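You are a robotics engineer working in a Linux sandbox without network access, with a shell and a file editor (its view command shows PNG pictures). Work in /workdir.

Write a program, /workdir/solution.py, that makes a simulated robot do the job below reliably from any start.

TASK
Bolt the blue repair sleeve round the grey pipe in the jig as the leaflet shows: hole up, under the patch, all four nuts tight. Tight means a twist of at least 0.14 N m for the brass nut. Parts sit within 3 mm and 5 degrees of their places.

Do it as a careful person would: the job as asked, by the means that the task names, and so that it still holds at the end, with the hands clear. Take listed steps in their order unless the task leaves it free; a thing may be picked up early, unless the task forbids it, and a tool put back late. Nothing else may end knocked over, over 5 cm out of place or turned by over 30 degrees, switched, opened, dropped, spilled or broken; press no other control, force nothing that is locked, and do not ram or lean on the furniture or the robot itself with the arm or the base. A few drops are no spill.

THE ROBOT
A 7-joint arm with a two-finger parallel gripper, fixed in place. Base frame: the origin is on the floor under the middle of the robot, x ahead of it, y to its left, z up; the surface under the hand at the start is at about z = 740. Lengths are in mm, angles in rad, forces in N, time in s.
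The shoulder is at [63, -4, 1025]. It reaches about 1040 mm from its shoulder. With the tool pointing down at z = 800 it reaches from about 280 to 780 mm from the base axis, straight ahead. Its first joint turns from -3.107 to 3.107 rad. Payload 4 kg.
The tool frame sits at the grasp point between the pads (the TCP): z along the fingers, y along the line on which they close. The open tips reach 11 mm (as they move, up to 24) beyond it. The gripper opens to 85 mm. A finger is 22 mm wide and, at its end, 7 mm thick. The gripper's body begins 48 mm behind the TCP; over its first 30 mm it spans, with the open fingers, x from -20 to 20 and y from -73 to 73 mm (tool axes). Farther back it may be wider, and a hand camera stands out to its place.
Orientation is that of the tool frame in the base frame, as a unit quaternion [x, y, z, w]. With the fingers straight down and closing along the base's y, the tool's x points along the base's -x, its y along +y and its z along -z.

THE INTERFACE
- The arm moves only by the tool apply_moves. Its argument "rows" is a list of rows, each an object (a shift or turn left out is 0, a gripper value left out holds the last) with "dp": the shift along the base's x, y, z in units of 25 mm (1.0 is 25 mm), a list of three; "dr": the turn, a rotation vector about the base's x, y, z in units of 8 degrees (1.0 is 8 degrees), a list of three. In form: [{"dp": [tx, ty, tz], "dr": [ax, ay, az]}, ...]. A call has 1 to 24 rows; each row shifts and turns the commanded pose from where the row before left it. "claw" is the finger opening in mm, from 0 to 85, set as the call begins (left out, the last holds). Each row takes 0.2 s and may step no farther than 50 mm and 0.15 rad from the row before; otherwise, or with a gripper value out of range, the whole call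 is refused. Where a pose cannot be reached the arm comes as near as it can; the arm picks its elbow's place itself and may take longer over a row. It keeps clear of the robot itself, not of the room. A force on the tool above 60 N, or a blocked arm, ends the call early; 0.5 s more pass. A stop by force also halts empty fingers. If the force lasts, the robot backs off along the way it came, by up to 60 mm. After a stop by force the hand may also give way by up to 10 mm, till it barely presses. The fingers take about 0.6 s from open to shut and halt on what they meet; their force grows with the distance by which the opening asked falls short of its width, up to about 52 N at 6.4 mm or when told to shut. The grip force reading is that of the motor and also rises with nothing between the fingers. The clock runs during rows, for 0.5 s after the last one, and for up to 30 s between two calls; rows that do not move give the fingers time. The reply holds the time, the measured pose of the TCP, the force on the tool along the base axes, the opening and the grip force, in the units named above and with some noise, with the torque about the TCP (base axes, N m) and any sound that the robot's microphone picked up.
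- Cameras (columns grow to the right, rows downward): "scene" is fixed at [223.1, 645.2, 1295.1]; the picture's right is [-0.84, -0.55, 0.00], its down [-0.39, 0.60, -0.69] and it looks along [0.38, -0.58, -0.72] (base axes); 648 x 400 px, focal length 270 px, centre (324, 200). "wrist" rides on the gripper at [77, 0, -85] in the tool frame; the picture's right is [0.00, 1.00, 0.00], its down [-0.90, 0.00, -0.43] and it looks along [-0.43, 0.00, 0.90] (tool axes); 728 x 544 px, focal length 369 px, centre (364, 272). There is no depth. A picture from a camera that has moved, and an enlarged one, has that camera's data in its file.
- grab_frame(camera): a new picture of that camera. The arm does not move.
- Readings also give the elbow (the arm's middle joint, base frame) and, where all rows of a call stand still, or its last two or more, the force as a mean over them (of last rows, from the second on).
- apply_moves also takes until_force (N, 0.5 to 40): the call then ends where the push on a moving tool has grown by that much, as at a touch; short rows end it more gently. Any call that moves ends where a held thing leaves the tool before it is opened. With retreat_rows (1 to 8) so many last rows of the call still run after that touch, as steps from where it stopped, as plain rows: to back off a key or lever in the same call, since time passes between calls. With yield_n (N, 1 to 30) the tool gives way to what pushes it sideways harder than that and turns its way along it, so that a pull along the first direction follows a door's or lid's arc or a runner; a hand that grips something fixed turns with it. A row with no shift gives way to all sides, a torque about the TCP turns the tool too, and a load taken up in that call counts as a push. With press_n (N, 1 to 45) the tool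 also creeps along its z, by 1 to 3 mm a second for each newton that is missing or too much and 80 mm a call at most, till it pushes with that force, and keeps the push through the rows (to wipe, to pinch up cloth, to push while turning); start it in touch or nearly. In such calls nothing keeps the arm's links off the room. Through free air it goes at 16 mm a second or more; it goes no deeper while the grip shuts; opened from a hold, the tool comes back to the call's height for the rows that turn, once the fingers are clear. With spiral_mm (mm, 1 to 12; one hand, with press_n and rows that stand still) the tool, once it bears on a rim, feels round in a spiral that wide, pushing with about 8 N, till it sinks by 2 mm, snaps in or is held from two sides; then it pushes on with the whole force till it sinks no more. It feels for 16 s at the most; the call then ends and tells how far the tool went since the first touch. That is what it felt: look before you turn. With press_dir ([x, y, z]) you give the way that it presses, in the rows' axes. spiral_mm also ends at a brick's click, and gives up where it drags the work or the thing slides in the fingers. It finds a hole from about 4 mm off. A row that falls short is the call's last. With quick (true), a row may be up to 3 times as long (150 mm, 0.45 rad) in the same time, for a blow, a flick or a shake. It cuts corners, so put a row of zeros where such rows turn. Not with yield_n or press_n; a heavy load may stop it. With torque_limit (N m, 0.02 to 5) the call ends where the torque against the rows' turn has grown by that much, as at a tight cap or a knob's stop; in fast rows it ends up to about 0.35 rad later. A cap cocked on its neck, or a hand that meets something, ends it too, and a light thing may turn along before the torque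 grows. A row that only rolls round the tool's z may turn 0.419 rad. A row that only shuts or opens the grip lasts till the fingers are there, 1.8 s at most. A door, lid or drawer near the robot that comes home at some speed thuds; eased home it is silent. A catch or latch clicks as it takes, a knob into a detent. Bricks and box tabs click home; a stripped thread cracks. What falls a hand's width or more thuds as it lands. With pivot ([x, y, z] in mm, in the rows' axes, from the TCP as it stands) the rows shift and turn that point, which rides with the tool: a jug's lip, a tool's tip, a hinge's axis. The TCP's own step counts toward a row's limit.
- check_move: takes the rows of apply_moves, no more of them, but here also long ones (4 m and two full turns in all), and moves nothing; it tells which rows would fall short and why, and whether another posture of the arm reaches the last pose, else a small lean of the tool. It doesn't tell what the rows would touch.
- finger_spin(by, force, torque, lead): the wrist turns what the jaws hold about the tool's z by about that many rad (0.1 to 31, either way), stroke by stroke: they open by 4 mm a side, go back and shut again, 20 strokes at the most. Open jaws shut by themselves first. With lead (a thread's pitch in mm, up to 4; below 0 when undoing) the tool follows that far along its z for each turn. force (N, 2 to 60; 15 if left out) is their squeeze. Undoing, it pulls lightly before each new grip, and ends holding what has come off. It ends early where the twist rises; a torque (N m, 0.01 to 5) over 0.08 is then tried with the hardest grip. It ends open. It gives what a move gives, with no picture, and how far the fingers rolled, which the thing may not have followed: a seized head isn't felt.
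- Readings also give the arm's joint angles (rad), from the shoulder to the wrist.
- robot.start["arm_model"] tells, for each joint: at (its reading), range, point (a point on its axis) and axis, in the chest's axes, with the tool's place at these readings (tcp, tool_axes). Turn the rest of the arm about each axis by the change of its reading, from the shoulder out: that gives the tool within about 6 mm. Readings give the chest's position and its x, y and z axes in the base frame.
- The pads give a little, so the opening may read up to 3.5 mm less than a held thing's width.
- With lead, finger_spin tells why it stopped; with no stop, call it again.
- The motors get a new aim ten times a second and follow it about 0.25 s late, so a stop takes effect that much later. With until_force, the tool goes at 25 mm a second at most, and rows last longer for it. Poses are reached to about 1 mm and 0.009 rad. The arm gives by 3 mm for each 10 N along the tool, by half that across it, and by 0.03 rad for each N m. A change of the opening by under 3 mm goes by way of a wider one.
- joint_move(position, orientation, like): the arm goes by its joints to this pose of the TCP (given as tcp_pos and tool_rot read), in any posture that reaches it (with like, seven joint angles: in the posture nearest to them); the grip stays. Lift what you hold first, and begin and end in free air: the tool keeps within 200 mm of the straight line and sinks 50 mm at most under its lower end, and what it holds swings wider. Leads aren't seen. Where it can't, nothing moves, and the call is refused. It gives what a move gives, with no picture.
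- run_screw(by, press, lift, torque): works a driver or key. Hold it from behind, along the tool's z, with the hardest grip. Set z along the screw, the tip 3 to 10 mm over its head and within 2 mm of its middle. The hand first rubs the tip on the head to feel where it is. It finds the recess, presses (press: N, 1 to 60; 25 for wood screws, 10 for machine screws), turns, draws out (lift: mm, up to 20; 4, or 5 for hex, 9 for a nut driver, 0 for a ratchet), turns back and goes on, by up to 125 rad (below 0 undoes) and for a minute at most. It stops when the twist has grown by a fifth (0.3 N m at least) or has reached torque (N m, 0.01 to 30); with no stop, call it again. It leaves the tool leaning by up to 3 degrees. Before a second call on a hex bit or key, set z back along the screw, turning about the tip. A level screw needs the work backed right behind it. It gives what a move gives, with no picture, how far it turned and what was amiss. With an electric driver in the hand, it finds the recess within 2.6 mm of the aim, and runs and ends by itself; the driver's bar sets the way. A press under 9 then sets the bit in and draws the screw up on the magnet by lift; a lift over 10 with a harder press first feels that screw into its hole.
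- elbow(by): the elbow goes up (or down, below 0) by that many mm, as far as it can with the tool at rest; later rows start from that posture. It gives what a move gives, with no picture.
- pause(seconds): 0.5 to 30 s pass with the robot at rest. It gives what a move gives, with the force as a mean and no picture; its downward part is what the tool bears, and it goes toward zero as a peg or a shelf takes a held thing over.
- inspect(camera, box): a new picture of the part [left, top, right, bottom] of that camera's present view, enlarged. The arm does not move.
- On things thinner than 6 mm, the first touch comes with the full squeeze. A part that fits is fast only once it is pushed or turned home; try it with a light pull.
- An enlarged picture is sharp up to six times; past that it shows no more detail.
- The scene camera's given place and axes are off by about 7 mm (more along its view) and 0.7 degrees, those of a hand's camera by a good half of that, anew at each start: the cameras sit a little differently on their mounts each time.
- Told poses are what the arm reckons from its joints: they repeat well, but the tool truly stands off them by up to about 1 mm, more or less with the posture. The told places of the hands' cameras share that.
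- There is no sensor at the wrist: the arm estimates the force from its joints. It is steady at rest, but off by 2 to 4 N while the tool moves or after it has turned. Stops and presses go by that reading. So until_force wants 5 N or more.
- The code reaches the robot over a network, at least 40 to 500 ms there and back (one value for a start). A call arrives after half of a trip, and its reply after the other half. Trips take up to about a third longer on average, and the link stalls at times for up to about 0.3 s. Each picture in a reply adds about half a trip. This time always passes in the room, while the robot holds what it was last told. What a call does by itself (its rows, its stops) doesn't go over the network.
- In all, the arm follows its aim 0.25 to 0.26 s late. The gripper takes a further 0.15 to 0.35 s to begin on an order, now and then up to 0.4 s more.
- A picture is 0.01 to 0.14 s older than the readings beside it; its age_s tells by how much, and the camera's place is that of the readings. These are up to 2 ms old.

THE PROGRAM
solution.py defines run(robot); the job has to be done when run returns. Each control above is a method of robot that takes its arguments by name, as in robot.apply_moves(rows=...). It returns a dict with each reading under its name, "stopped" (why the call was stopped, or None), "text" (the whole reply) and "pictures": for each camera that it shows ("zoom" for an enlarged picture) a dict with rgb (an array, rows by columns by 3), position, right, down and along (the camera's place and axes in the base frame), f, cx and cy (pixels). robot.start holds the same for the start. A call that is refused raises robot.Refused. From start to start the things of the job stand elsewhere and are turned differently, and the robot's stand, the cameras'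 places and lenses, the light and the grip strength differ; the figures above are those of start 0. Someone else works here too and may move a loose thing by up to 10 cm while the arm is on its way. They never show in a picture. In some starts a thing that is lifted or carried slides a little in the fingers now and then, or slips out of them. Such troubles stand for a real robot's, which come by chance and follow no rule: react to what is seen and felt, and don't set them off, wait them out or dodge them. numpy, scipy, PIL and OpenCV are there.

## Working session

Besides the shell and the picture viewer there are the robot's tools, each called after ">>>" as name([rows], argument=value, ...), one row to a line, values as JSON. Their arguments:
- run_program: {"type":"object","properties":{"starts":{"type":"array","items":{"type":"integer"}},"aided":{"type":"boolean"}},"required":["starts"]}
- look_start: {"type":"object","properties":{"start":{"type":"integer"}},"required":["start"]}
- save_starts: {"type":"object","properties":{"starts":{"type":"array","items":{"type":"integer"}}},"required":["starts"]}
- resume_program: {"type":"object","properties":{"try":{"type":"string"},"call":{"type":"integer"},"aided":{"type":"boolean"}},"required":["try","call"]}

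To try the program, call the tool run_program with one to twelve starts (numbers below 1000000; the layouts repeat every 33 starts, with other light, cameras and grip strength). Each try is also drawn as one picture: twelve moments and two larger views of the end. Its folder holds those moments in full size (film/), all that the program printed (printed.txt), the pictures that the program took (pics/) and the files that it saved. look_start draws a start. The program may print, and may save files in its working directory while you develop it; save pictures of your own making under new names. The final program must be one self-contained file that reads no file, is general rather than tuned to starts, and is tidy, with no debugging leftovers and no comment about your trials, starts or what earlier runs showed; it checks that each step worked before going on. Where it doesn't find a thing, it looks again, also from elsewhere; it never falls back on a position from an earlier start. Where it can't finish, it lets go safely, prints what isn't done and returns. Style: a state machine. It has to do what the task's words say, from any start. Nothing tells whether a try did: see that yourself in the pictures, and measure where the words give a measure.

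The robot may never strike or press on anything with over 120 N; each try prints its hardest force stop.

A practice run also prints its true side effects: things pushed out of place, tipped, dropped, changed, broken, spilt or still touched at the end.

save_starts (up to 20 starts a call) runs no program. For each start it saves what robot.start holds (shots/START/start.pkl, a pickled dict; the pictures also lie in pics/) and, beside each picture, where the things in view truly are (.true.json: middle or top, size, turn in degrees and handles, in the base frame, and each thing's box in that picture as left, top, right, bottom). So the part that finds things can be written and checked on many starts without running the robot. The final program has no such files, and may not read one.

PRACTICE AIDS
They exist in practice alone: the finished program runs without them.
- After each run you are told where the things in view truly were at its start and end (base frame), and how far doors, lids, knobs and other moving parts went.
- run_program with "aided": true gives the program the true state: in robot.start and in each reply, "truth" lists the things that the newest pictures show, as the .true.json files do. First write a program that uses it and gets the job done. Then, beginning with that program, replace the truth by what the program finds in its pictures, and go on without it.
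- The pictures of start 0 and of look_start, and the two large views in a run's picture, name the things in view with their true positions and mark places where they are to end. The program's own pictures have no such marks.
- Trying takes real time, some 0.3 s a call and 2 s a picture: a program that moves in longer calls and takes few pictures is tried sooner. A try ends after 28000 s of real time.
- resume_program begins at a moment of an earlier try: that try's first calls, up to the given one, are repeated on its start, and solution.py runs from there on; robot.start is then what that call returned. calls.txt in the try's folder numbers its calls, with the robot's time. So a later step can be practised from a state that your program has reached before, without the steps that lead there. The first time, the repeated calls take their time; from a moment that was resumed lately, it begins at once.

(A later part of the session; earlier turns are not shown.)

```bash
cd /workdir && cat src/a_geometry.py src/b_parts.py
```

```text
from collections import Counter, namedtuple
from contextlib import suppress
from functools import cached_property, lru_cache
from itertools import dropwhile, product

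import cv2
import numpy as np
from scipy.spatial.transform import Rotation

DEG = np.pi / 180
X, Y, Z = np.eye(3)


# ---------------------------------------------------------------- poses

def unit(v):
    v = np.asarray(v, float)
    return v / (np.linalg.norm(v, axis=-1, keepdims=True) + 1e-12)


def wrap(angle, period=2 * np.pi):
    return (angle + period / 2) % period - period / 2


def pose(rotation=np.eye(3), place=(0, 0, 0)):
    T = np.eye(4)
    T[:3, :3], T[:3, 3] = rotation, place
    return T


def shift(x=0.0, y=0.0, z=0.0):
    return pose(place=(x, y, z))


def turn(vector):
    return pose(cv2.Rodrigues(np.array(vector, float))[0])


def flat(x, y, z, yaw):
    return shift(x, y, z) @ turn(yaw * Z)


def nudge(six):
    """The pose of a shift (first three numbers) and a turn (last three); for rows of six, one pose each."""
    six = np.asarray(six, float)
    T = np.tile(np.eye(4), (*six.shape[:-1], 1, 1))
    T[..., :3, :3], T[..., :3, 3] = Rotation.from_rotvec(six[..., 3:6]).as_matrix(), six[..., :3]
    return T


def inverse(T):
    return pose(T[:3, :3].T, -T[:3, :3].T @ T[:3, 3])


def apply(T, points):
    return np.asarray(points, float) @ T[:3, :3].T + T[:3, 3]


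def turn_between(A, B):
    """The rotation vector, in base axes, that turns pose A into pose B."""
    return Rotation.from_matrix(B[:3, :3] @ A[:3, :3].T).as_rotvec()


def raised(place, height):
    return shift(z=height) @ place


def about(point, vector):
    """A turn by the rotation vector about a line through the point."""
    return shift(*point) @ turn(vector) @ shift(*-np.asarray(point))


def yaw_of(T):
    return np.arctan2(T[1, 0], T[0, 0])


def angle_between(a, b):
    return np.arccos(np.clip(unit(a) @ unit(b), -1, 1))


def swing(a, b):
    """The shortest rotation vector that takes direction a to direction b."""
    return unit(np.cross(a, b)) * angle_between(a, b)


def distance(A, B):
    return np.linalg.norm(A[:3, 3] - B[:3, 3])


def sideways(A, B):
    return np.linalg.norm(A[:2, 3] - B[:2, 3])


# ---------------------------------------------------------------- shapes

class Shape:
    """A rigid thing: edges to seek in pictures, and convex solids that hide and obstruct."""

    def __init__(self, spacing=2.5):
        self.spacing = spacing
        self.edges = np.zeros((0, 7))
        self.rods = []
        self.solids = []
        self.corners = []
        self.wire = np.zeros((0, 3))

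    def _add(self, points, tangents, weight):
        if weight:
            tangents = np.broadcast_to(tangents, points.shape)
            self.edges = np.vstack([self.edges, np.c_[points, tangents, np.full(len(points), weight)]])

    def _steps(self, length, least):
        count = max(least, int(length / self.spacing))
        return (np.arange(count)[:, None] + 0.5) / count

    def line(self, a, b, weight=1.0):
        a, b = np.array(a, float), np.array(b, float)
        self._add(a + self._steps(np.linalg.norm(b - a), 1) * (b - a), unit(b - a), weight)

    def arc(self, centre, axis, radius, start=0.0, end=2 * np.pi, weight=1.0):
        u, v = np.eye(3)[(axis + 1) % 3], np.eye(3)[(axis + 2) % 3]
        a = start + self._steps(radius * (end - start), 16) * (end - start)
        self._add(centre + radius * (np.cos(a) * u + np.sin(a) * v), np.cos(a) * v - np.sin(a) * u, weight)

    def prism(self, outline, axis, low, high, weight=1.0):
        """A convex outline, given in the two axes that follow `axis`, drawn out along it."""
        rings = [np.roll(np.c_[np.full(len(outline), h), outline], axis, axis=1).astype(float) for h in (low, high)]
        corners = np.vstack(rings)
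        along = np.eye(3)[axis]
        normals = np.vstack([unit(np.cross(np.roll(rings[0], -1, 0) - rings[0], along)), along, along])
        anchors = np.vstack([rings[0], rings[0][0], rings[1][0]])
        normals *= np.sign(np.sum(normals * (anchors - corners.mean(0)), 1))[:, None]
        self.solids.append((normals, np.sum(normals * anchors, 1)))
        self.corners.append(corners)
        wire = [self.wire, corners]
        for i in range(len(outline)):
            for a, b in [(rings[0][i], rings[1][i])] + [(ring[i - 1], ring[i]) for ring in rings]:
                self.line(a, b, weight)
                wire.append(np.linspace(a, b, int(np.linalg.norm(b - a) / 5) + 2)[1:-1])
        self.wire = np.vstack(wire)

    def box(self, xs, ys, zs, weight=1.0):
        self.prism([(xs[0], ys[0]), (xs[1], ys[0]), (xs[1], ys[1]), (xs[0], ys[1])], 2, *zs, weight)

    def rod(self, centre, axis, low, high, radius, weight=1.0):
        """A round bar; its outline depends on where it is seen from."""
        a = np.arange(12) * np.pi / 6
        self.prism(np.add(centre, radius * np.c_[np.cos(a), np.sin(a)]), axis, low, high, 0)
        self.outline(centre, axis, low, high, radius, weight)

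    def outline(self, centre, axis, low, high, radius, weight=1.0, above=-np.inf):
        heights = low + self._steps(high - low, 2) * (high - low)
        spine = np.roll(np.c_[heights, np.tile(centre, (len(heights), 1))], axis, axis=1)
        if weight:
            self.rods.append((spine, np.eye(3)[axis], radius, weight, above))

    def vault(self, height, inner, outer, half_length, start, end):
        """The solids of a curved wall round a line along x."""
        cuts = np.linspace(start, end, 7)
        for a, b in zip(cuts, cuts[1:]):
            rim = [(inner + 0.5, a), (outer, a), (outer, b), (inner + 0.5, b)]
            self.prism([(r * np.cos(t), height + r * np.sin(t)) for r, t in rim], 0, -half_length, half_length, 0)

    def seen_from(self, eye):
        """Rows of point, tangent and weight: all edges, and the outlines that an eye sees."""
        rows = [self.edges]
        for spine, along, radius, weight, above in self.rods:
            out = eye - spine[0]
            out = out - along * (out @ along)
            cosine = min(radius / np.linalg.norm(out), 1.0)
            for side in (-1, 1):
                offset = radius * (cosine * unit(out) + side * np.sqrt(1 - cosine ** 2) * np.cross(along, unit(out)))
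                if spine[0, 2] + offset[2] > above:
                    rows.append(np.c_[spine + offset, np.tile([*along, weight], (len(spine), 1))])
        return np.vstack(rows)

    def sight(self, eye, points):
        """For each point, the share of the way from the eye that is free of the shape: below 1 if it is hidden."""
        free = np.ones(len(points))
        rays = points - eye
        for normals, offsets in self.solids:
            rate = rays @ normals.T + 1e-9
            t = (offsets - 0.3 - normals @ eye) / rate
            enter = np.where(rate < 0, t, 0).max(1, initial=0)
            free = np.minimum(free, np.where(enter < np.where(rate > 0, t, 1).min(1, initial=1), enter, 1))
        return free

    def gap(self, points):
        """How far each point is outside the shape, at the least; below zero inside it."""
        return np.min([(points @ normals.T - offsets).max(1) for normals, offsets in self.solids], axis=0)

    @cached_property
    def bounds(self):
        """The middle and the half sizes of the box round the shape."""
        return (self.wire.max(0) + self.wire.min(0)) / 2, np.ptp(self.wire, axis=0) / 2

    def nearest(self, other, place, limit):
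        """The least gap to the edges of another shape at a pose in this one's frame, or the limit if that is less."""
        (middle, half), (its_middle, its_half) = self.bounds, other.bounds
        if (np.abs(apply(place, its_middle) - middle) > half + limit + np.abs(place[:3, :3]) @ its_half).any():
            return limit
        points = apply(place, other.wire)
        points = points[(np.abs(points - middle) < half + limit).all(1)]
        return min(self.gap(points).min(), limit) if len(points) else limit


def clearance(movers, others, limit):
    """The least gap between two lists of (shape, pose), or the limit if that is less."""
    least = limit
    for (shape, place), (other, there) in product(movers, others):
        into = inverse(there) @ place
        least = min(least, other.nearest(shape, into, limit), shape.nearest(other, inverse(into), limit))
        if least < 0:
            break
    return least


# ---------------------------------------------------------------- the things of the job
# x runs along the pipe (or the long side), z up from the underside; lengths in mm.

PIPE_RADIUS = 13.4
RING_RADIUS = 8.6
PLATE_TOP = 10.0
AXIS_HEIGHT = 22.4
STUD_TOP = 52.4
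BOSS_TOP = 20.0
WASHER_HEIGHT = 3.0
NUT_HEIGHT = 10.0
PEG_SHOULDER = 25.6
REST_HEIGHT = 8.5 + PIPE_RADIUS * np.sqrt(2)
STUDS = [(17.0, 30.5), (-17.0, -30.5), (-17.0, 30.5), (17.0, -30.5)]
PEGS = (-60.0, -20.0, 20.0, 60.0)
SIDES = (-1, 1)
PARTS = ("lower shell", "pipe", "patch", "upper shell")
WASHERS = tuple(f"washer {k}" for k in (1, 2, 3, 4))
NUTS = tuple(f"nut {k}" for k in (1, 2, 3, 4))


def add_vee(shape, xs, foot, notch):
    for side in SIDES:
        shape.prism([(0, foot), (side * 22, foot), (side * 22, notch + 15), (side * 15, notch + 15), (0, notch)],
                    0, *xs, 0.5)


def jig_shape():
    shape = Shape(3.5)
    shape.box((-117.4, 117.4), (-49.6, 49.6), (0, PLATE_TOP), 0.4)
    for s in SIDES:
        shape.box((s * 102.5, s * 113.6), (-21.8, 21.8), (PLATE_TOP, 33.6), 0.3)
        add_vee(shape, (s * 80, s * 96), PLATE_TOP, 12.7)
        rail = [(0, PLATE_TOP), (6.1, PLATE_TOP), (6.1, 17), (2, 17), (0, 14.5)]
        shape.prism([(s * (22.5 + out), z) for out, z in rail], 0, -29.5, 29.5)
        shape.prism([(z, s * (30.5 + out)) for out, z in rail], 1, -21.5, 21.5)
        for t in SIDES:
            shape.arc((s * 100, t * 38, 11), 2, 3.45)
    return shape


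def add_stud(shape, centre):
    shape.rod(centre, 2, 22.1, STUD_TOP - 2, 3.96, 0.7)
    shape.rod(centre, 2, STUD_TOP - 2, STUD_TOP, 3.0, 0)
    shape.arc((*centre, STUD_TOP), 2, 3.0)
    return shape


def lower_shape():
    shape = Shape(2.0)
    shape.box((-29.8, 29.8), (-22, 22), (0, 4), 0.3)
    shape.vault(AXIS_HEIGHT, PIPE_RADIUS, 21, 29.6, np.pi + 0.05, 2 * np.pi - 0.05)
    for s in SIDES:
        shape.box((-29.7, 29.7), (s * 16.5, s * 41.2), (14.5, 22.1), 0.5)
        shape.box((-29.8, 29.8), (s * 17, s * 22), (0, 14.5), 0)
        shape.line((-29.5, s * PIPE_RADIUS, 22.1), (29.5, s * PIPE_RADIUS, 22.1), 0.5)
        for radius in (PIPE_RADIUS, 16.5):
            shape.arc((s * 29.6, 0, AXIS_HEIGHT), 0, radius, np.pi + 0.1, 2 * np.pi - 0.1, 0.5)
    for stud in STUDS:
        add_stud(shape, stud)
    return shape


def upper_shape():
    shape = Shape(2.0)
    shape.vault(0, 16.5, 21, 30, 0.1, np.pi - 0.1)
    shape.outline((0, 0), 0, -30, 30, 21, above=8)
    for s in SIDES:
        shape.box((-30, 30), (s * 19.4, s * 41.5), (0, 8.1), 0.5)
        shape.arc((s * 30, 0, 0.1), 0, 16.5, 0.1, np.pi - 0.1)
        shape.arc((s * 30, 0, 0.1), 0, 21, 0.4, np.pi - 0.4)
    for stud in STUDS:
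        shape.rod(stud, 2, 8.1, BOSS_TOP, 9.9, 0.5)
        shape.arc((*stud, BOSS_TOP), 2, 9.75, weight=0.7)
        shape.arc((*stud, BOSS_TOP), 2, 4.7, weight=1.5)
    return shape


def patch_shape():
    """Its origin lies on the axis of its curve, a little under its long edges."""
    shape = Shape(2.0)
    rim = 0.112
    shape.vault(0, PIPE_RADIUS, 16.45, 28, rim, np.pi - rim)
    shape.outline((0, 0), 0, -28, 28, 16.45, above=2.5)
    for s in SIDES:
        shape.line((-28, s * 16.35, 1.85), (28, s * 16.35, 1.85))
        shape.arc((s * 28, 0, 0), 0, 16.45, rim, np.pi - rim)
        shape.arc((s * 28, 0, 0), 0, 13.5, rim, np.pi - rim, 0.4)
    return shape


def pipe_shape():
    """Its origin is its middle, and its z points up wherever the hole is."""
    shape = Shape(2.5)
    shape.rod((0, 0), 0, -100, 100, PIPE_RADIUS, 0.6)
    for s in SIDES:
        shape.arc((s * 100, 0, 0), 0, PIPE_RADIUS, weight=1.5)
        shape.arc((s * 100, 0, 0), 0, 10.6)
    return shape


def washer_shape():
    """Its origin is its middle."""
    shape = Shape(1.0)
    shape.rod((0, 0), 2, -WASHER_HEIGHT / 2, WASHER_HEIGHT / 2, 9.35, 0)
    for s, radius in product(SIDES, (4.6, 9.35)):
        shape.arc((0, 0, s * WASHER_HEIGHT / 2), 2, radius)
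    return shape


def nut_shape():
    """Its origin is its middle, and two of its flats face along y."""
    shape = Shape(0.8)
    a = np.arange(6) * np.pi / 3
    shape.prism(7.52 * np.c_[np.cos(a), np.sin(a)], 2, -NUT_HEIGHT / 2, NUT_HEIGHT / 2)
    for s in SIDES:
        shape.arc((0, 0, s * NUT_HEIGHT / 2), 2, 4.25, weight=1.5)
    return shape


def board_shape():
    shape = Shape(3.5)
    shape.box((-81.8, 81.8), (-37.8, 37.8), (0, 13.8))
    for x in PEGS:
        for s in SIDES:
            shape.rod((x, s * 20), 2, 13.8, PEG_SHOULDER, 5.7, 0)
            shape.arc((x, s * 20, 29), 2, 4.0, weight=0.3)
    return shape


def rest_shape():
    shape = Shape(3.0)
    shape.box((-70, 70), (-19.5, 19.5), (0, 7.5))
    for s in SIDES:
        add_vee(shape, (s * 54, s * 70), 0, 8.5)
    return shape


def wrench_shape():
    """The tee wrench, standing in its block."""
    shape = Shape(3.5)
    shape.box((-45, 45), (-27, 27), (0, 40))
    shape.rod((0, 0), 2, 40, 118, 7, 0)
    shape.rod((0, 118), 0, -48, 48, 8)
    return shape


def backdrop_shape():
    """The space that is left to the leaning leaflet and to whatever else stands behind the work."""
    shape = Shape()
    shape.prism([(0, 0), (0, 250), (340, 250)], 1, -500, 500, 0)
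    return shape


def bench_shape():
    shape = Shape()
    shape.box((0, 1200), (-300, 1000), (-100, -0.5), 0)
    return shape


BENCH = bench_shape()
STUD = add_stud(Shape(1.0), (0, 0))
SHAPES = {"jig": jig_shape(), "lower shell": lower_shape(), "upper shell": upper_shape(), "patch": patch_shape(),
          "pipe": pipe_shape(), "washer": washer_shape(), "nut": nut_shape(), "peg board": board_shape(),
          "pipe rest": rest_shape(), "wrench": wrench_shape(), "backdrop": backdrop_shape()}


def kind_of(name):
    return name.rstrip(" 1234")


def shape_of(name):
    return SHAPES[kind_of(name)]


def standing(name):
    """How high a thing's origin is over what it stands on."""
    return -shape_of(name).wire[:, 2].min()


def upright(name, place):
    """Of the poses in which a thing looks the same, the one whose z points up most and whose x is most level."""
    roll = np.arctan2(-place[2, 1], place[2, 2])
    if name == "pipe" or name == "patch" and abs(roll) < 12 * DEG:
        return place @ turn(roll * X)
    step = {"washer": 15, "nut": 60}.get(kind_of(name))
    if step is None:
        return place
    alike = [place @ turn(flip * X) @ turn(yaw * DEG * Z) for flip in (0, np.pi) for yaw in range(0, 180, step)]
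    return max(alike, key=lambda T: T[2, 2] - abs(T[2, 0]))


# ---------------------------------------------------------------- the gripper, in the tool frame

FULLY_OPEN = 85.0
CAMERA_TILT = np.arcsin(0.4301)
NOMINAL_MOUNT = shift(76.9, 0, -84.7) @ turn(-CAMERA_TILT * Y) @ turn(np.pi / 2 * Z)


def tip_reach(opening):
    """How far the tips stand beyond the TCP: the fingers swing on links."""
    return np.sqrt(57.49 ** 2 - (opening / 2 - 5.6) ** 2) - 33.3


@lru_cache(maxsize=None)
def gripper_shape(opening):
    shape = Shape(1.5)
    half, tip = opening / 2, tip_reach(opening)
    for s in SIDES:
        inner, outer = s * half, s * (half + 6.6)
        shape.box((-11, 11), (inner, outer), (tip - 37.2, tip), 0)
        shape.box((-7.5, 7.5), (outer, s * (half + 14)), (tip - 40, tip - 12), 0)
        for x, y in ((11, inner), (11, outer), (-11, inner)):
            shape.line((x, y, tip - 6), (x, y, tip - 35))
        shape.line((11, inner + s, tip - 3.05), (11, outer - s, tip - 3.05), 5.0)
        link = [(half + 1, tip - 38), (half + 15, tip - 38), (24, -80), (4, -80)]
        shape.prism([(s * y, z) for y, z in link], 0, -19.5, 19.5, 0)
        brace = [(half + 10, tip - 41), (half + 33, tip - 44), (68 - opening / 9, -85), (25, -85)]
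        shape.prism([(s * y, z) for y, z in brace], 0, -14, 14, 0)
    shape.box((-20, 20), (-22, 22), (-90, -66), 0)
    return shape


def wrist_shape():
    """The gripper's body and the camera on it."""
    shape = Shape()
    shape.rod((0, 0), 2, -350, -85, 48, 0)
    shape.box((40, 105), (-48, 48), (-130, -70), 0)
    return shape


WRIST = wrist_shape()


def hand_at(tool, opening):
    return [(gripper_shape(round(opening)), tool), (WRIST, tool)]
```

```bash
cd /workdir && cat src/c_vision.py
```

```text
# ---------------------------------------------------------------- pictures

def ramp(value, zero, one):
    return np.clip((value - zero) / (one - zero), 0, 1)


def blur(image, sigma):
    return cv2.GaussianBlur(image, (0, 0), sigma)


def sample(image, pixels):
    """The image at a two-dimensional array of (column, row) places."""
    return np.float32(cv2.remap(image, np.float32(pixels), None, cv2.INTER_LINEAR, borderMode=cv2.BORDER_REPLICATE))


def grain(image, sigma):
    """The direction across edges as a double angle, of length near 1 on a clear edge and 0 elsewhere."""
    soft = blur(image, sigma)
    gx, gy = (cv2.Sobel(soft, cv2.CV_32F, *order) * sigma / 8 for order in ((1, 0), (0, 1)))
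    xx, yy, xy = (gx * gx).sum(2), (gy * gy).sum(2), (gx * gy).sum(2)
    level = xx + yy
    return np.dstack([xx - yy, 2 * xy]) / (0.5 * level + 0.5 * cv2.dilate(level, np.ones((3, 3))) + 6e-4)[..., None]


class Mount:
    """The wrist camera's place on the tool and its colour cast; all views share them, and so their calibration."""

    def __init__(self):
        self.told = self.pose = NOMINAL_MOUNT
        self.cast = np.zeros(3, np.float32)

    def balance(self, views):
        """Takes the commonest hue in wide views for grey."""
        logs = np.vstack([view.log[::8, ::8].reshape(-1, 3) for view in views])
        self.cast += np.median(logs - logs.mean(1, keepdims=True), axis=0)


class View:
    """A picture of the wrist camera."""

    def __init__(self, picture, told_tool, opening, mount):
        self.mount = mount
        self.rgb = blur(np.asarray(picture["rgb"], np.uint8), 0.7)
        self.f = picture["f"]
        self.centre = np.array([picture["cx"], picture["cy"]]) - 0.5
        self.size = np.array(self.rgb.shape[1::-1])
        axes = Rotation.from_matrix(np.c_[picture["right"], picture["down"], picture["along"]]).as_matrix()
        self.told_camera, self.told_tool = pose(axes, picture["position"]), told_tool
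        self.gripper = gripper_shape(round(opening, 1))
        self._grains = {}
        self._free = None

    @property
    def log(self):
        return cv2.LUT(self.rgb, np.log(np.arange(20, 276, dtype=np.float32))) - self.mount.cast

    @property
    def hand(self):
        return self.told_camera @ inverse(self.mount.told)

    @property
    def camera(self):
        return self.hand @ self.mount.pose

    def pixels(self, in_camera):
        return in_camera[..., :2] / np.maximum(in_camera[..., 2:], 1.0) * self.f + self.centre

    def project(self, points):
        return self.pixels(apply(inverse(self.camera), points))

    def scale(self, point):
        """Pixels per mm at that point."""
        return self.f / max(apply(inverse(self.camera), point)[2], 30.0)

    def in_frame(self, pixels):
        return ((pixels > 3) & (pixels < self.size - 4)).all(-1)

    def past_gripper(self, pixels):
        """Which pixels lie in the picture and well clear of the gripper's outline."""
        if self._free is None or self._free[0] is not self.mount.pose:
            free = np.ones(self.rgb.shape[:2], np.uint8)
            for corners in self.gripper.corners:
                outline = self.pixels(apply(inverse(self.mount.pose), corners))
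                cv2.fillConvexPoly(free, cv2.convexHull(outline.round().astype(np.int32)), 0)
            slack = 41 if self.mount.pose is self.mount.told else 7
            self._free = (self.mount.pose, cv2.erode(free, np.ones((slack, slack), np.uint8)))
        at = np.clip(pixels.round().astype(int), 0, self.size - 1)
        return self.in_frame(pixels) & (self._free[1][at[..., 1], at[..., 0]] > 0)

    def grain(self, pixels, slack):
        """The edge directions at the pixels, gathered from about `slack` pixels round them."""
        level = int(np.clip(round(np.log2(max(slack, 1.0))), 0, 4))
        if level not in self._grains:
            self._grains[level] = np.uint8(128.5 + 127 * blur(grain(self.log, 0.8 + 0.2 * level), 0.6 * 2 ** level))
        return (sample(self._grains[level], pixels) - 128) / 127

    def edge_offsets(self, pixels, normals, reach):
        """For each pixel, the way along its normal to the likeliest edge, and whether there is one."""
        step = max(1.0, reach / 12)
        count = int(np.ceil(reach / step)) + 2
        ways = np.arange(-count, count + 1) * step
        lines = pixels[:, None] + normals[:, None] * ways[None, :, None]
        beside = normals[:, None, ::-1] * [-1, 1]
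        profile = sum(sample(self.rgb, lines + k * beside) for k in (-1.5, 0, 1.5)) / 3
        slope = np.linalg.norm(profile[:, 2:] - profile[:, :-2], axis=2) / 2
        slope *= 140 / (profile.mean((1, 2))[:, None] + 30)
        before, here, after = slope[:, :-2], slope[:, 1:-1], slope[:, 2:]
        peak = (here > before) & (here >= after) & (here > 3.5)
        way = ways[2:-2] + step * np.where(peak, 0.5 * (before - after) / (before - 2 * here + after - 1e-6), 0)
        merit = peak * np.sqrt(np.minimum(here, 40)) * np.exp(-2 * (way / reach) ** 2)
        best = merit.argmax(1)[:, None]
        return np.take_along_axis(way, best, 1)[:, 0], merit.max(1) > 0


# ---------------------------------------------------------------- fitting shapes to pictures

def visible_edges(view, shape, seen, others):
    """The edge rows of a shape at pose `seen` in the camera's frame that nothing hides, with pixels and normals."""
    eye = inverse(seen)[:3, 3]
    rows = shape.seen_from(eye)
    pixels = view.pixels(apply(seen, rows[:, :3]))
    rows = rows[view.in_frame(pixels) if shape is view.gripper else view.past_gripper(pixels)]
    rows = rows[shape.sight(eye, rows[:, :3]) == 1]
    for other, place in others:
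        into = inverse(place) @ view.camera
        rows = rows[other.sight(into[:3, 3], apply(into @ seen, rows[:, :3])) == 1]
    pixels = view.pixels(apply(seen, rows[:, :3]))
    tangents = view.pixels(apply(seen, rows[:, :3] + 0.1 * rows[:, 3:6])) - pixels
    return rows, pixels, unit(tangents[:, ::-1] * [-1, 1])


def adjust(terms, spread, reaches):
    """Robust least squares on edge distances.

    A term is (view, shape, others, seen), where seen(x) is the shape's pose in the camera's frame.
    `spread` is the prior spread of each unknown, `reaches` how far to seek edges in each round, in mm.
    """
    spread = np.maximum(spread, 1e-6)
    x = np.zeros(len(spread))
    for reach in reaches:
        errors, slopes, weights = [], [], []
        for view, shape, others, seen in terms:
            rows, pixels, normals = visible_edges(view, shape, seen(x), others)
            if len(rows) < 5:
                continue
            span = max(2.5, reach * view.f / np.median(apply(seen(x), rows[:, :3])[:, 2]))
            way, found = view.edge_offsets(pixels, normals, span)
            noise = max(0.4, 0.2 * span)
            moved = [view.pixels(apply(seen(x + dx), rows[:, :3])) - pixels for dx in 1e-4 * np.eye(len(x))]
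            slopes.append(np.sum(np.array(moved) * normals, 2).T / (1e-4 * noise))
            errors.append(-way / noise)
            weights.append(found * rows[:, 6] ** 2)
        if not errors:
            break
        error, slope, weight = np.concatenate(errors), np.vstack(slopes), np.concatenate(weights)
        dx = np.zeros(len(x))
        for _ in range(8):
            weighted = slope.T * (0.3 * weight / (1 + (error + slope @ dx) ** 2) ** 1.5)
            dx = -np.linalg.solve(weighted @ slope + np.diag(spread ** -2), weighted @ error + x / spread ** 2)
        x += dx
    return x


def agreement(shape, places, views, others=(), slack=0.0):
    """How well the pictures' edges follow the shape at each of some nearby poses, from 0 to about 1."""
    places = np.asarray(places)
    total, weight = np.zeros(len(places)), 0.0
    for view in views:
        seen = inverse(view.camera) @ places
        rows = visible_edges(view, shape, seen[0], others)[0]
        stride = 1 + len(rows) * len(places) // 60000
        rows = rows[::stride]
        if len(rows):
            points = rows[:, :3] @ seen[:, :3, :3].transpose(0, 2, 1) + seen[:, None, :3, 3]
            pixels = view.pixels(points)
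            t = unit(view.pixels(points + 0.1 * rows[:, 3:6] @ seen[:, :3, :3].transpose(0, 2, 1)) - pixels)
            found = view.grain(pixels, slack * view.scale(places[0, :3, 3]))
            match = found[..., 0] * (t[..., 1] ** 2 - t[..., 0] ** 2) - found[..., 1] * 2 * t[..., 0] * t[..., 1]
            total += stride * (match * view.in_frame(pixels)) @ rows[:, 6]
            weight += stride * rows[:, 6].sum()
    return total / max(weight, 0.15 * shape.edges[:, 6].sum())


def in_frame_of(frame, place):
    """A function from six small numbers to `place` shifted and turned by them in the axes of `frame`, or its own."""
    frame = place if frame is None else frame
    local = inverse(frame) @ place
    return lambda six: frame @ nudge(six) @ local


def intrusion(shape, places, others):
    """How much is taken off the score of each pose for reaching into other things."""
    points = shape.wire[::1 + len(shape.wire) // 150] @ places[:, :3, :3].transpose(0, 2, 1) + places[:, None, :3, 3]
    depths = np.zeros(points.shape[:2])
    for other, there in others:
        local = apply(inverse(there), points)
        near = (np.abs(local - other.bounds[0]) < other.bounds[1]).all(2)
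        depths[near] = np.maximum(depths[near], -other.gap(local[near]))
    return 0.03 * np.maximum(depths.max(1) - 2, 0)


def home_in(shape, place, views, spread, others=(), frame=None, rounds=5):
    """A coarse search within `spread` of a pose: round by round, new trial poses are bred from the best."""
    random, moved = np.random.default_rng(0), in_frame_of(frame, place)
    size = np.abs(shape.edges[:, :2]).max()
    slack = min(0.25 * max(*spread[:3], size * max(spread[3:])), 0.12 * size, 2.0)
    trials = np.vstack([np.zeros(6), random.uniform(-1, 1, (80 * rounds, 6))])
    for k in range(rounds):
        places = moved(trials * spread)
        scores = agreement(shape, [place, *places], views, others, slack * 0.3 ** (k / rounds))[1:]
        best = trials[np.argsort(intrusion(shape, places, others) - scores)[:4 * rounds]]
        a, b, c = best[random.integers(len(best), size=(3, 150))]
        trials = np.vstack([best, np.clip(a + 0.5 * (b - c) + random.normal(0, 0.1 * 0.8 ** k, a.shape), -1.2, 1.2)])
    return moved(best[0] * spread)


def score_of(found):
    return found[0]


def fit(shape, place, views, spread, others=(), frame=None, reaches=(2.0, 1.2, 0.7, 0.5)):
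    """The agreement and the pose, near `place`, that suit the pictures best."""
    moved = in_frame_of(frame, place)
    terms = [(view, shape, others, lambda x, into=inverse(view.camera): into @ moved(x)) for view in views]
    place = moved(adjust(terms, spread, reaches))
    return float(agreement(shape, [place], views, others)[0]), place


def recognise(shape, guess, views, spread, others=(), frame=None, rounds=5):
    """The score and the pose of a shape that lies within `spread` of a guess."""
    starts = (guess, home_in(shape, guess, views, spread, others, frame, rounds))
    fits = [fit(shape, start, views, np.divide(spread, 3), others, frame) for start in starts]
    return max(((score - intrusion(shape, place[None], others)[0], place) for score, place in fits), key=score_of)


def leeway(shape, across, up=0.15, tilt=0.0):
    """The spread of a pose whose points may lie that many mm off: across, up, and by tilting."""
    length, width = np.abs(shape.wire[:, :2]).max(0)
    return np.array([across, across, up, tilt / width, tilt / length, across / max(length, width)])


def locate(shape, guess, views, others, across, up):
    """The score and the pose of a thing that most likely lies level, but may lean on something."""
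    level = recognise(shape, flat(*guess[:3, 3], yaw_of(guess)), views, leeway(shape, across, up), others)
    leaning = recognise(shape, guess, views, leeway(shape, across, up, up), others, rounds=10)
    return leaning if leaning[0] > level[0] + 0.03 else level


def calibrate(jig, views):
    """Sets the camera's place on the tool from views of the jig and the fingers; gives the jig's pose."""
    mount = views[0].mount
    fingers = views[0].gripper
    moved = home_in(fingers, views[0].hand, views[:1], (10, 10, 20, 0, 0, 0), frame=views[0].camera, rounds=10)
    mount.pose = inverse(moved) @ views[0].camera
    jig = home_in(SHAPES["jig"], jig, views, (10, 10, 4, 0, 0, 0.03))
    start, terms = mount.pose, []
    for k, view in enumerate(views):
        def jig_seen(x, k=k, hand=view.hand):
            camera = shift(*x[10 + 3 * k:13 + 3 * k]) @ hand @ nudge(x[:6]) @ start
            return inverse(camera) @ jig @ flat(*x[6:10])
        terms.append((view, SHAPES["jig"], (), jig_seen))
        terms.append((view, view.gripper, (), lambda x: inverse(nudge(x[:6]) @ start)))
    spread = [2, 2, 2, 0.02, 0.02, 0.02, 5, 5, 5, 0.03] + [0.05] * 3 * len(views)
    x = adjust(terms, np.array(spread), (4, 3, 2, 1.5, 1, 0.7, 0.5, 0.5))
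    mount.pose = nudge(x[:6]) @ start
    return jig @ flat(*x[6:10])


# ---------------------------------------------------------------- finding things on the bench

def colours(log):
    """How much each pixel of a log picture looks like each material."""
    warm = log[..., 0] - log[..., 2] + 0.04
    green = log[..., 1] - (log[..., 0] + log[..., 2]) / 2
    light = log.mean(-1)
    around = blur(cv2.dilate(blur(light, 2), np.ones((21, 21))), 5)
    grey = ramp(np.abs(warm + 0.05), 0.36, 0.22) * ramp(np.abs(green), 0.15, 0.08)
    return {"wood": ramp(warm, 0.22, 0.4) * ramp(green, -0.15, -0.05),
            "blue": ramp(warm, -0.28, -0.55) * ramp(green, -0.3, -0.18),
            "red": ramp(warm, 0.3, 0.6) * ramp(green, -0.12, -0.25),
            "black": grey * ramp(around - light, 0.4, 0.8) * ramp(light, 4.9, 4.5),
            "grey": grey}


def bareness(log):
    """How much each pixel looks like bare bench."""
    return np.minimum(1 - np.linalg.norm(grain(log, 1.0), axis=2), colours(log)["grey"])


class Chart:
    """Views laid flat on a level plane over the bench; rows run along x and columns along y."""
    CELL = 2.0

    def __init__(self, views, height, spots, margin):
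        low, high = np.min(spots, axis=0) - margin, np.max(spots, axis=0) + margin
        ticks = [np.arange(low[k], high[k], self.CELL, dtype=np.float32) for k in (0, 1)]
        self.points = np.dstack(np.meshgrid(*ticks, np.float32(height), indexing="ij"))
        self.layers = []
        for view in views:
            pixels = view.project(self.points)
            steep = ramp(unit(view.camera[:3, 3] - self.points)[..., 2], 0.5, 1.0) ** 2
            soft = blur(view.log, max(0.3, 0.35 * self.CELL * view.f / (view.camera[2, 3] - height)))
            self.layers.append(np.float16(np.dstack([sample(soft, pixels), steep * view.past_gripper(pixels)])))

    def mean(self, measure):
        total, weights = 0.0, 0.01
        for layer in map(np.float32, self.layers):
            total += np.atleast_3d(measure(layer[..., :3])) * layer[..., 3:]
            weights += layer[..., 3:]
        return np.float32(np.squeeze(total / weights))

    def under(self, image, length, width, yaw):
        """The mean of the image under a turned rectangle round each cell."""
        count = int(np.hypot(length, width) / 2 / self.CELL) + 1
        x, y = np.mgrid[-count:count + 1, -count:count + 1] * self.CELL
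        kernel = (ramp(length / 2 - np.abs(x * np.cos(yaw) + y * np.sin(yaw)), -1, 1)
                  * ramp(width / 2 - np.abs(y * np.cos(yaw) - x * np.sin(yaw)), -1, 1))
        return cv2.filter2D(image, -1, (kernel / kernel.sum()).astype(np.float32), borderType=cv2.BORDER_CONSTANT)

    def peaks(self, merit, yaws, count, apart):
        """The (x, y, yaw) at which the images merit(yaw) are highest, no two alike."""
        merits, found = np.array([np.uint8(255 * np.clip(merit(yaw), 0, 1)) for yaw in yaws]), []
        for _ in range(count):
            k, i, j = np.unravel_index(merits.argmax(), merits.shape)
            if merits[k, i, j] < 8:
                break
            found.append((*self.points[i, j, :2], yaws[k]))
            local = apply(inverse(flat(*self.points[i, j], yaws[k])), self.points)
            near = (np.abs(local[..., 0]) < apart[0]) & (np.abs(local[..., 1]) < apart[1])
            merits[np.abs(wrap(yaws - yaws[k], np.pi))[:, None, None] < apart[2] * near] = 0
        return found

    def blobs(self, colour, length, width, slot, count):
        """Where a rectangle of that colour stands out, with a slot of another colour down its middle."""
        image = self.mean(lambda log: colours(log)[colour])
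        face, grown = length * (width - slot), (length + 16) * (width + 16)

        def merit(yaw):
            whole, middle = (length * size * self.under(image, length, size, yaw) for size in (width, slot))
            inside = whole - middle
            border = grown * self.under(image, length + 16, width + 16, yaw) - inside
            return inside / face - border / (grown - face)

        return self.peaks(merit, np.arange(0, 180, 7.5) * DEG, count, (length / 2, width / 2, 28 * DEG))

    def bars(self, length, width, count):
        """Where a grey band is shaded along its whole length, as a round bar is."""
        grey = self.mean(lambda log: colours(log)["grey"] - colours(log)["black"])
        edges = self.mean(lambda log: grain(log, 0.7))

        def merit(yaw):
            shaded = self.under(edges @ np.float32([np.cos(2 * yaw), -np.sin(2 * yaw)]), length, width + 6, yaw)
            return shaded * ramp(self.under(grey, length, width - 8, yaw), 0.55, 0.9)

        return self.peaks(merit, np.arange(0, 180, 3.0) * DEG, count, (length / 3, width / 2, 20 * DEG))


# The coloured face of a thing: its size, a slot down its middle, and its height over the thing's origin.
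Face = namedtuple("Face", "colour length width slot height")
FACES = {"jig": Face("wood", 235, 100, 0, 10), "peg board": Face("wood", 164, 76, 0, 14),
         "pipe rest": Face("wood", 140, 42, 0, 10), "wrench": Face("red", 96, 16, 0, 118),
         "lower shell": Face("blue", 60, 83, 32, 22), "upper shell": Face("blue", 60, 83, 0, 14),
         "pipe": Face("grey", 200, 27, 0, 8), "patch": Face("black", 56, 33, 0, 10)}

# How a small part may have come to rest: its roll and its yaw, in degrees, and the height of its middle.
STANCES = {"washer": [(0, 0, 2)] + [(40, yaw, 6) for yaw in range(0, 360, 45)],
           "nut": [(0, yaw, 5) for yaw in (0, 20, 40)] + [(90, yaw, 6.5) for yaw in range(0, 180, 20)]}


def best_views(shape, place, views, count):
    """The views that show most of a shape."""
    points, middle = apply(place, shape.edges[::5, :3]), place[:3, 3]
    shares = np.array([view.past_gripper(view.project(points)).mean() for view in views])
    merits = shares ** 2 * [view.scale(middle) * unit(view.camera[:3, 3] - middle)[2] ** 2 for view in views]
    return [views[k] for k in np.argsort(-merits)[:count] if shares[k] > 0.3]


def paint(face, place, views):
    """How well a face has the right colour, from 0 to 1."""
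    middle = apply(place, face.height * Z)
    chart = Chart(views, middle[2], [middle], face.length / 2 + 40)
    x, y, _ = np.abs(apply(inverse(flat(*middle, yaw_of(place))), chart.points)).transpose(2, 0, 1)
    inside = (x < face.length / 2 - 3) & (y < face.width / 2 - 4) & (y >= 0.6 * face.slot)
    return ramp(chart.mean(lambda log: colours(log)[face.colour])[inside].mean(), 0.1, 0.55)


def detect_large(kind, views, level, spots, margin, others):
    """Yields the score and the pose for each likely place of a thing that shows by its colour or its shading."""
    shape, face = SHAPES[kind], FACES[kind]
    chart = Chart(views, level + standing(kind) + face.height, spots, margin + face.length / 2)
    for x, y, yaw in chart.bars(face.length, face.width, 12) if kind == "pipe" else chart.blobs(*face[:4], 8):
        guess = flat(x, y, level + standing(kind), yaw)
        near = best_views(shape, guess, views, 4)
        if not near:
            continue
        if kind == "pipe":
            guess = home_in(shape, raised(guess, 9), near, (0, 12, 16, 0, 0.15, 0.06), others, rounds=10)
            guess = home_in(shape, guess, near, (70, 0, 0, 0, 0, 0), others, rounds=2)
            score, place = recognise(shape, guess, near, (4, 8, 8, 0, 0.08, 0.04), others, rounds=10)
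        else:
            score, place = recognise(shape, guess, near, leeway(shape, 13), others)
            if score < 0.4 and kind in PARTS:
                score, place = max((score, place), locate(shape, raised(guess, 15), near, others, 14, 20), key=score_of)
        score *= paint(face, place, near)
        yield score, place
        if score > 0.5:
            return


def detect_small(kind, views, level, spots, margin, others):
    """The same for a washer or a nut, which is tried in every stance all over the tops of the other things."""
    shape, guesses = SHAPES[kind], []
    tile = np.array(list(product(np.arange(-14, 15, 2), np.arange(-14, 15, 2), [level])))
    taken = [place[:2, 3] for other, place in others if other is shape]
    low, high = np.min(spots, axis=0) - margin, np.max(spots, axis=0) + margin
    for x, y in product(*(np.arange(low[k] + 15, high[k] + 15, 30) for k in (0, 1))):
        eye, points = np.array([x, y, level + 2000]), tile + [x, y, 0]
        sights = [other.sight(apply(inverse(place), eye), apply(inverse(place), points)) for other, place in others]
        tops = eye + (points - eye) * np.min(sights, axis=0)[:, None]
        tops = [shift(*top) for top in tops if all(np.linalg.norm(top[:2] - spot) > 8 for spot in taken)]
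        near = best_views(shape, shift(x, y, level), views, 3)
        for roll, yaw, height in STANCES[kind]:
            places = np.array([shift(x, y, level), *tops]) @ flat(0, 0, height, yaw * DEG) @ turn(roll * DEG * X)
            scores = agreement(shape, places, near, (), 1.0)[1:]
            guesses.append((scores.max(), places[1 + scores.argmax()]))
    tried = []
    for _, guess in sorted(guesses, key=score_of, reverse=True):
        near = best_views(shape, guess, views, 3)
        if near and len(tried) < 24 and sum(sideways(guess, other) < 8 for other in tried) < 2:
            tried.append(guess)
            score, place = recognise(shape, guess, near, leeway(shape, 3, 5, 4), others, rounds=8)
            if all(np.linalg.norm(place[:2, 3] - spot) > 6 for spot in taken):
                yield score, place


def unrolled(pipe, view, others, xs, rolls):
    """The log picture of the pipe's wall laid flat, a row for each roll, and how well each point of it is seen."""
    x, roll = np.meshgrid(xs, rolls)
    outward = np.dstack([0 * x, -np.sin(roll), np.cos(roll)])
    points = apply(pipe, x[..., None] * X + PIPE_RADIUS * outward)
    eye, pixels = view.camera[:3, 3], view.project(points)
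    weight = ramp(np.sum(unit(eye - points) * (outward @ pipe[:3, :3].T), 2), 0.35, 0.45) * view.past_gripper(pixels)
    for shape, place in others:
        weight *= shape.sight(apply(inverse(place), eye), apply(inverse(place), points.mean(1)))[:, None] == 1
    return sample(view.log, pixels), weight


def hole_roll(pipe, view, others):
    """The turn about the pipe's x from its z to the yellow ring round the hole; None if no ring shows."""
    step = 0.2
    rolls = np.linspace(-np.pi, np.pi, round(2 * np.pi * PIPE_RADIUS / step), endpoint=False)
    log, weight = unrolled(pipe, view, others, np.arange(-80, 81) * step, rolls)
    yellow = log[..., :2].mean(2) - log[..., 2]
    image = weight * ramp(yellow - np.percentile(yellow, 20, axis=1, keepdims=True), 0.1, 0.35)
    around, along = np.mgrid[-70:71, -60:61] * step
    off_ring = np.abs(np.hypot(PIPE_RADIUS * np.sin(around / PIPE_RADIUS), along) - RING_RADIUS)
    on, beside = ramp(off_ring, 1.0, 0.2), ramp(np.abs(off_ring - 2.2), 1.0, 0.2)
    image = np.pad(image, ((70, 70), (0, 0)), mode="wrap")
    match = cv2.filter2D(image, -1, on / on.sum() - beside / beside.sum())[70:-70, 60:-60].max(1)
    return rolls[match.argmax()] if match.max() > 0.15 else None


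def seam_roll(pipe, view, others):
    """The same for the seam, a strip that runs through the hole and all along the pipe, if it is near the top."""
    rolls = np.arange(-50, 50.1, 0.5) * DEG
    log, _ = unrolled(pipe, view, others, np.arange(-14, 14, 0.25), rolls)
    slopes = np.median(np.gradient(log.mean(2), axis=0), axis=1)
    off_middle = np.abs(np.arange(-20, 20.1, 0.5))
    on, beside = ramp(np.abs(off_middle - 11.25), 2, 0.5), ramp(off_middle, 13.5, 15)
    match = np.convolve(np.abs(slopes - np.median(slopes)) ** 0.5, on / on.sum() - beside / beside.sum(), "valid")
    return rolls[40 + match.argmax()] if match.max() > 0.015 else None
```

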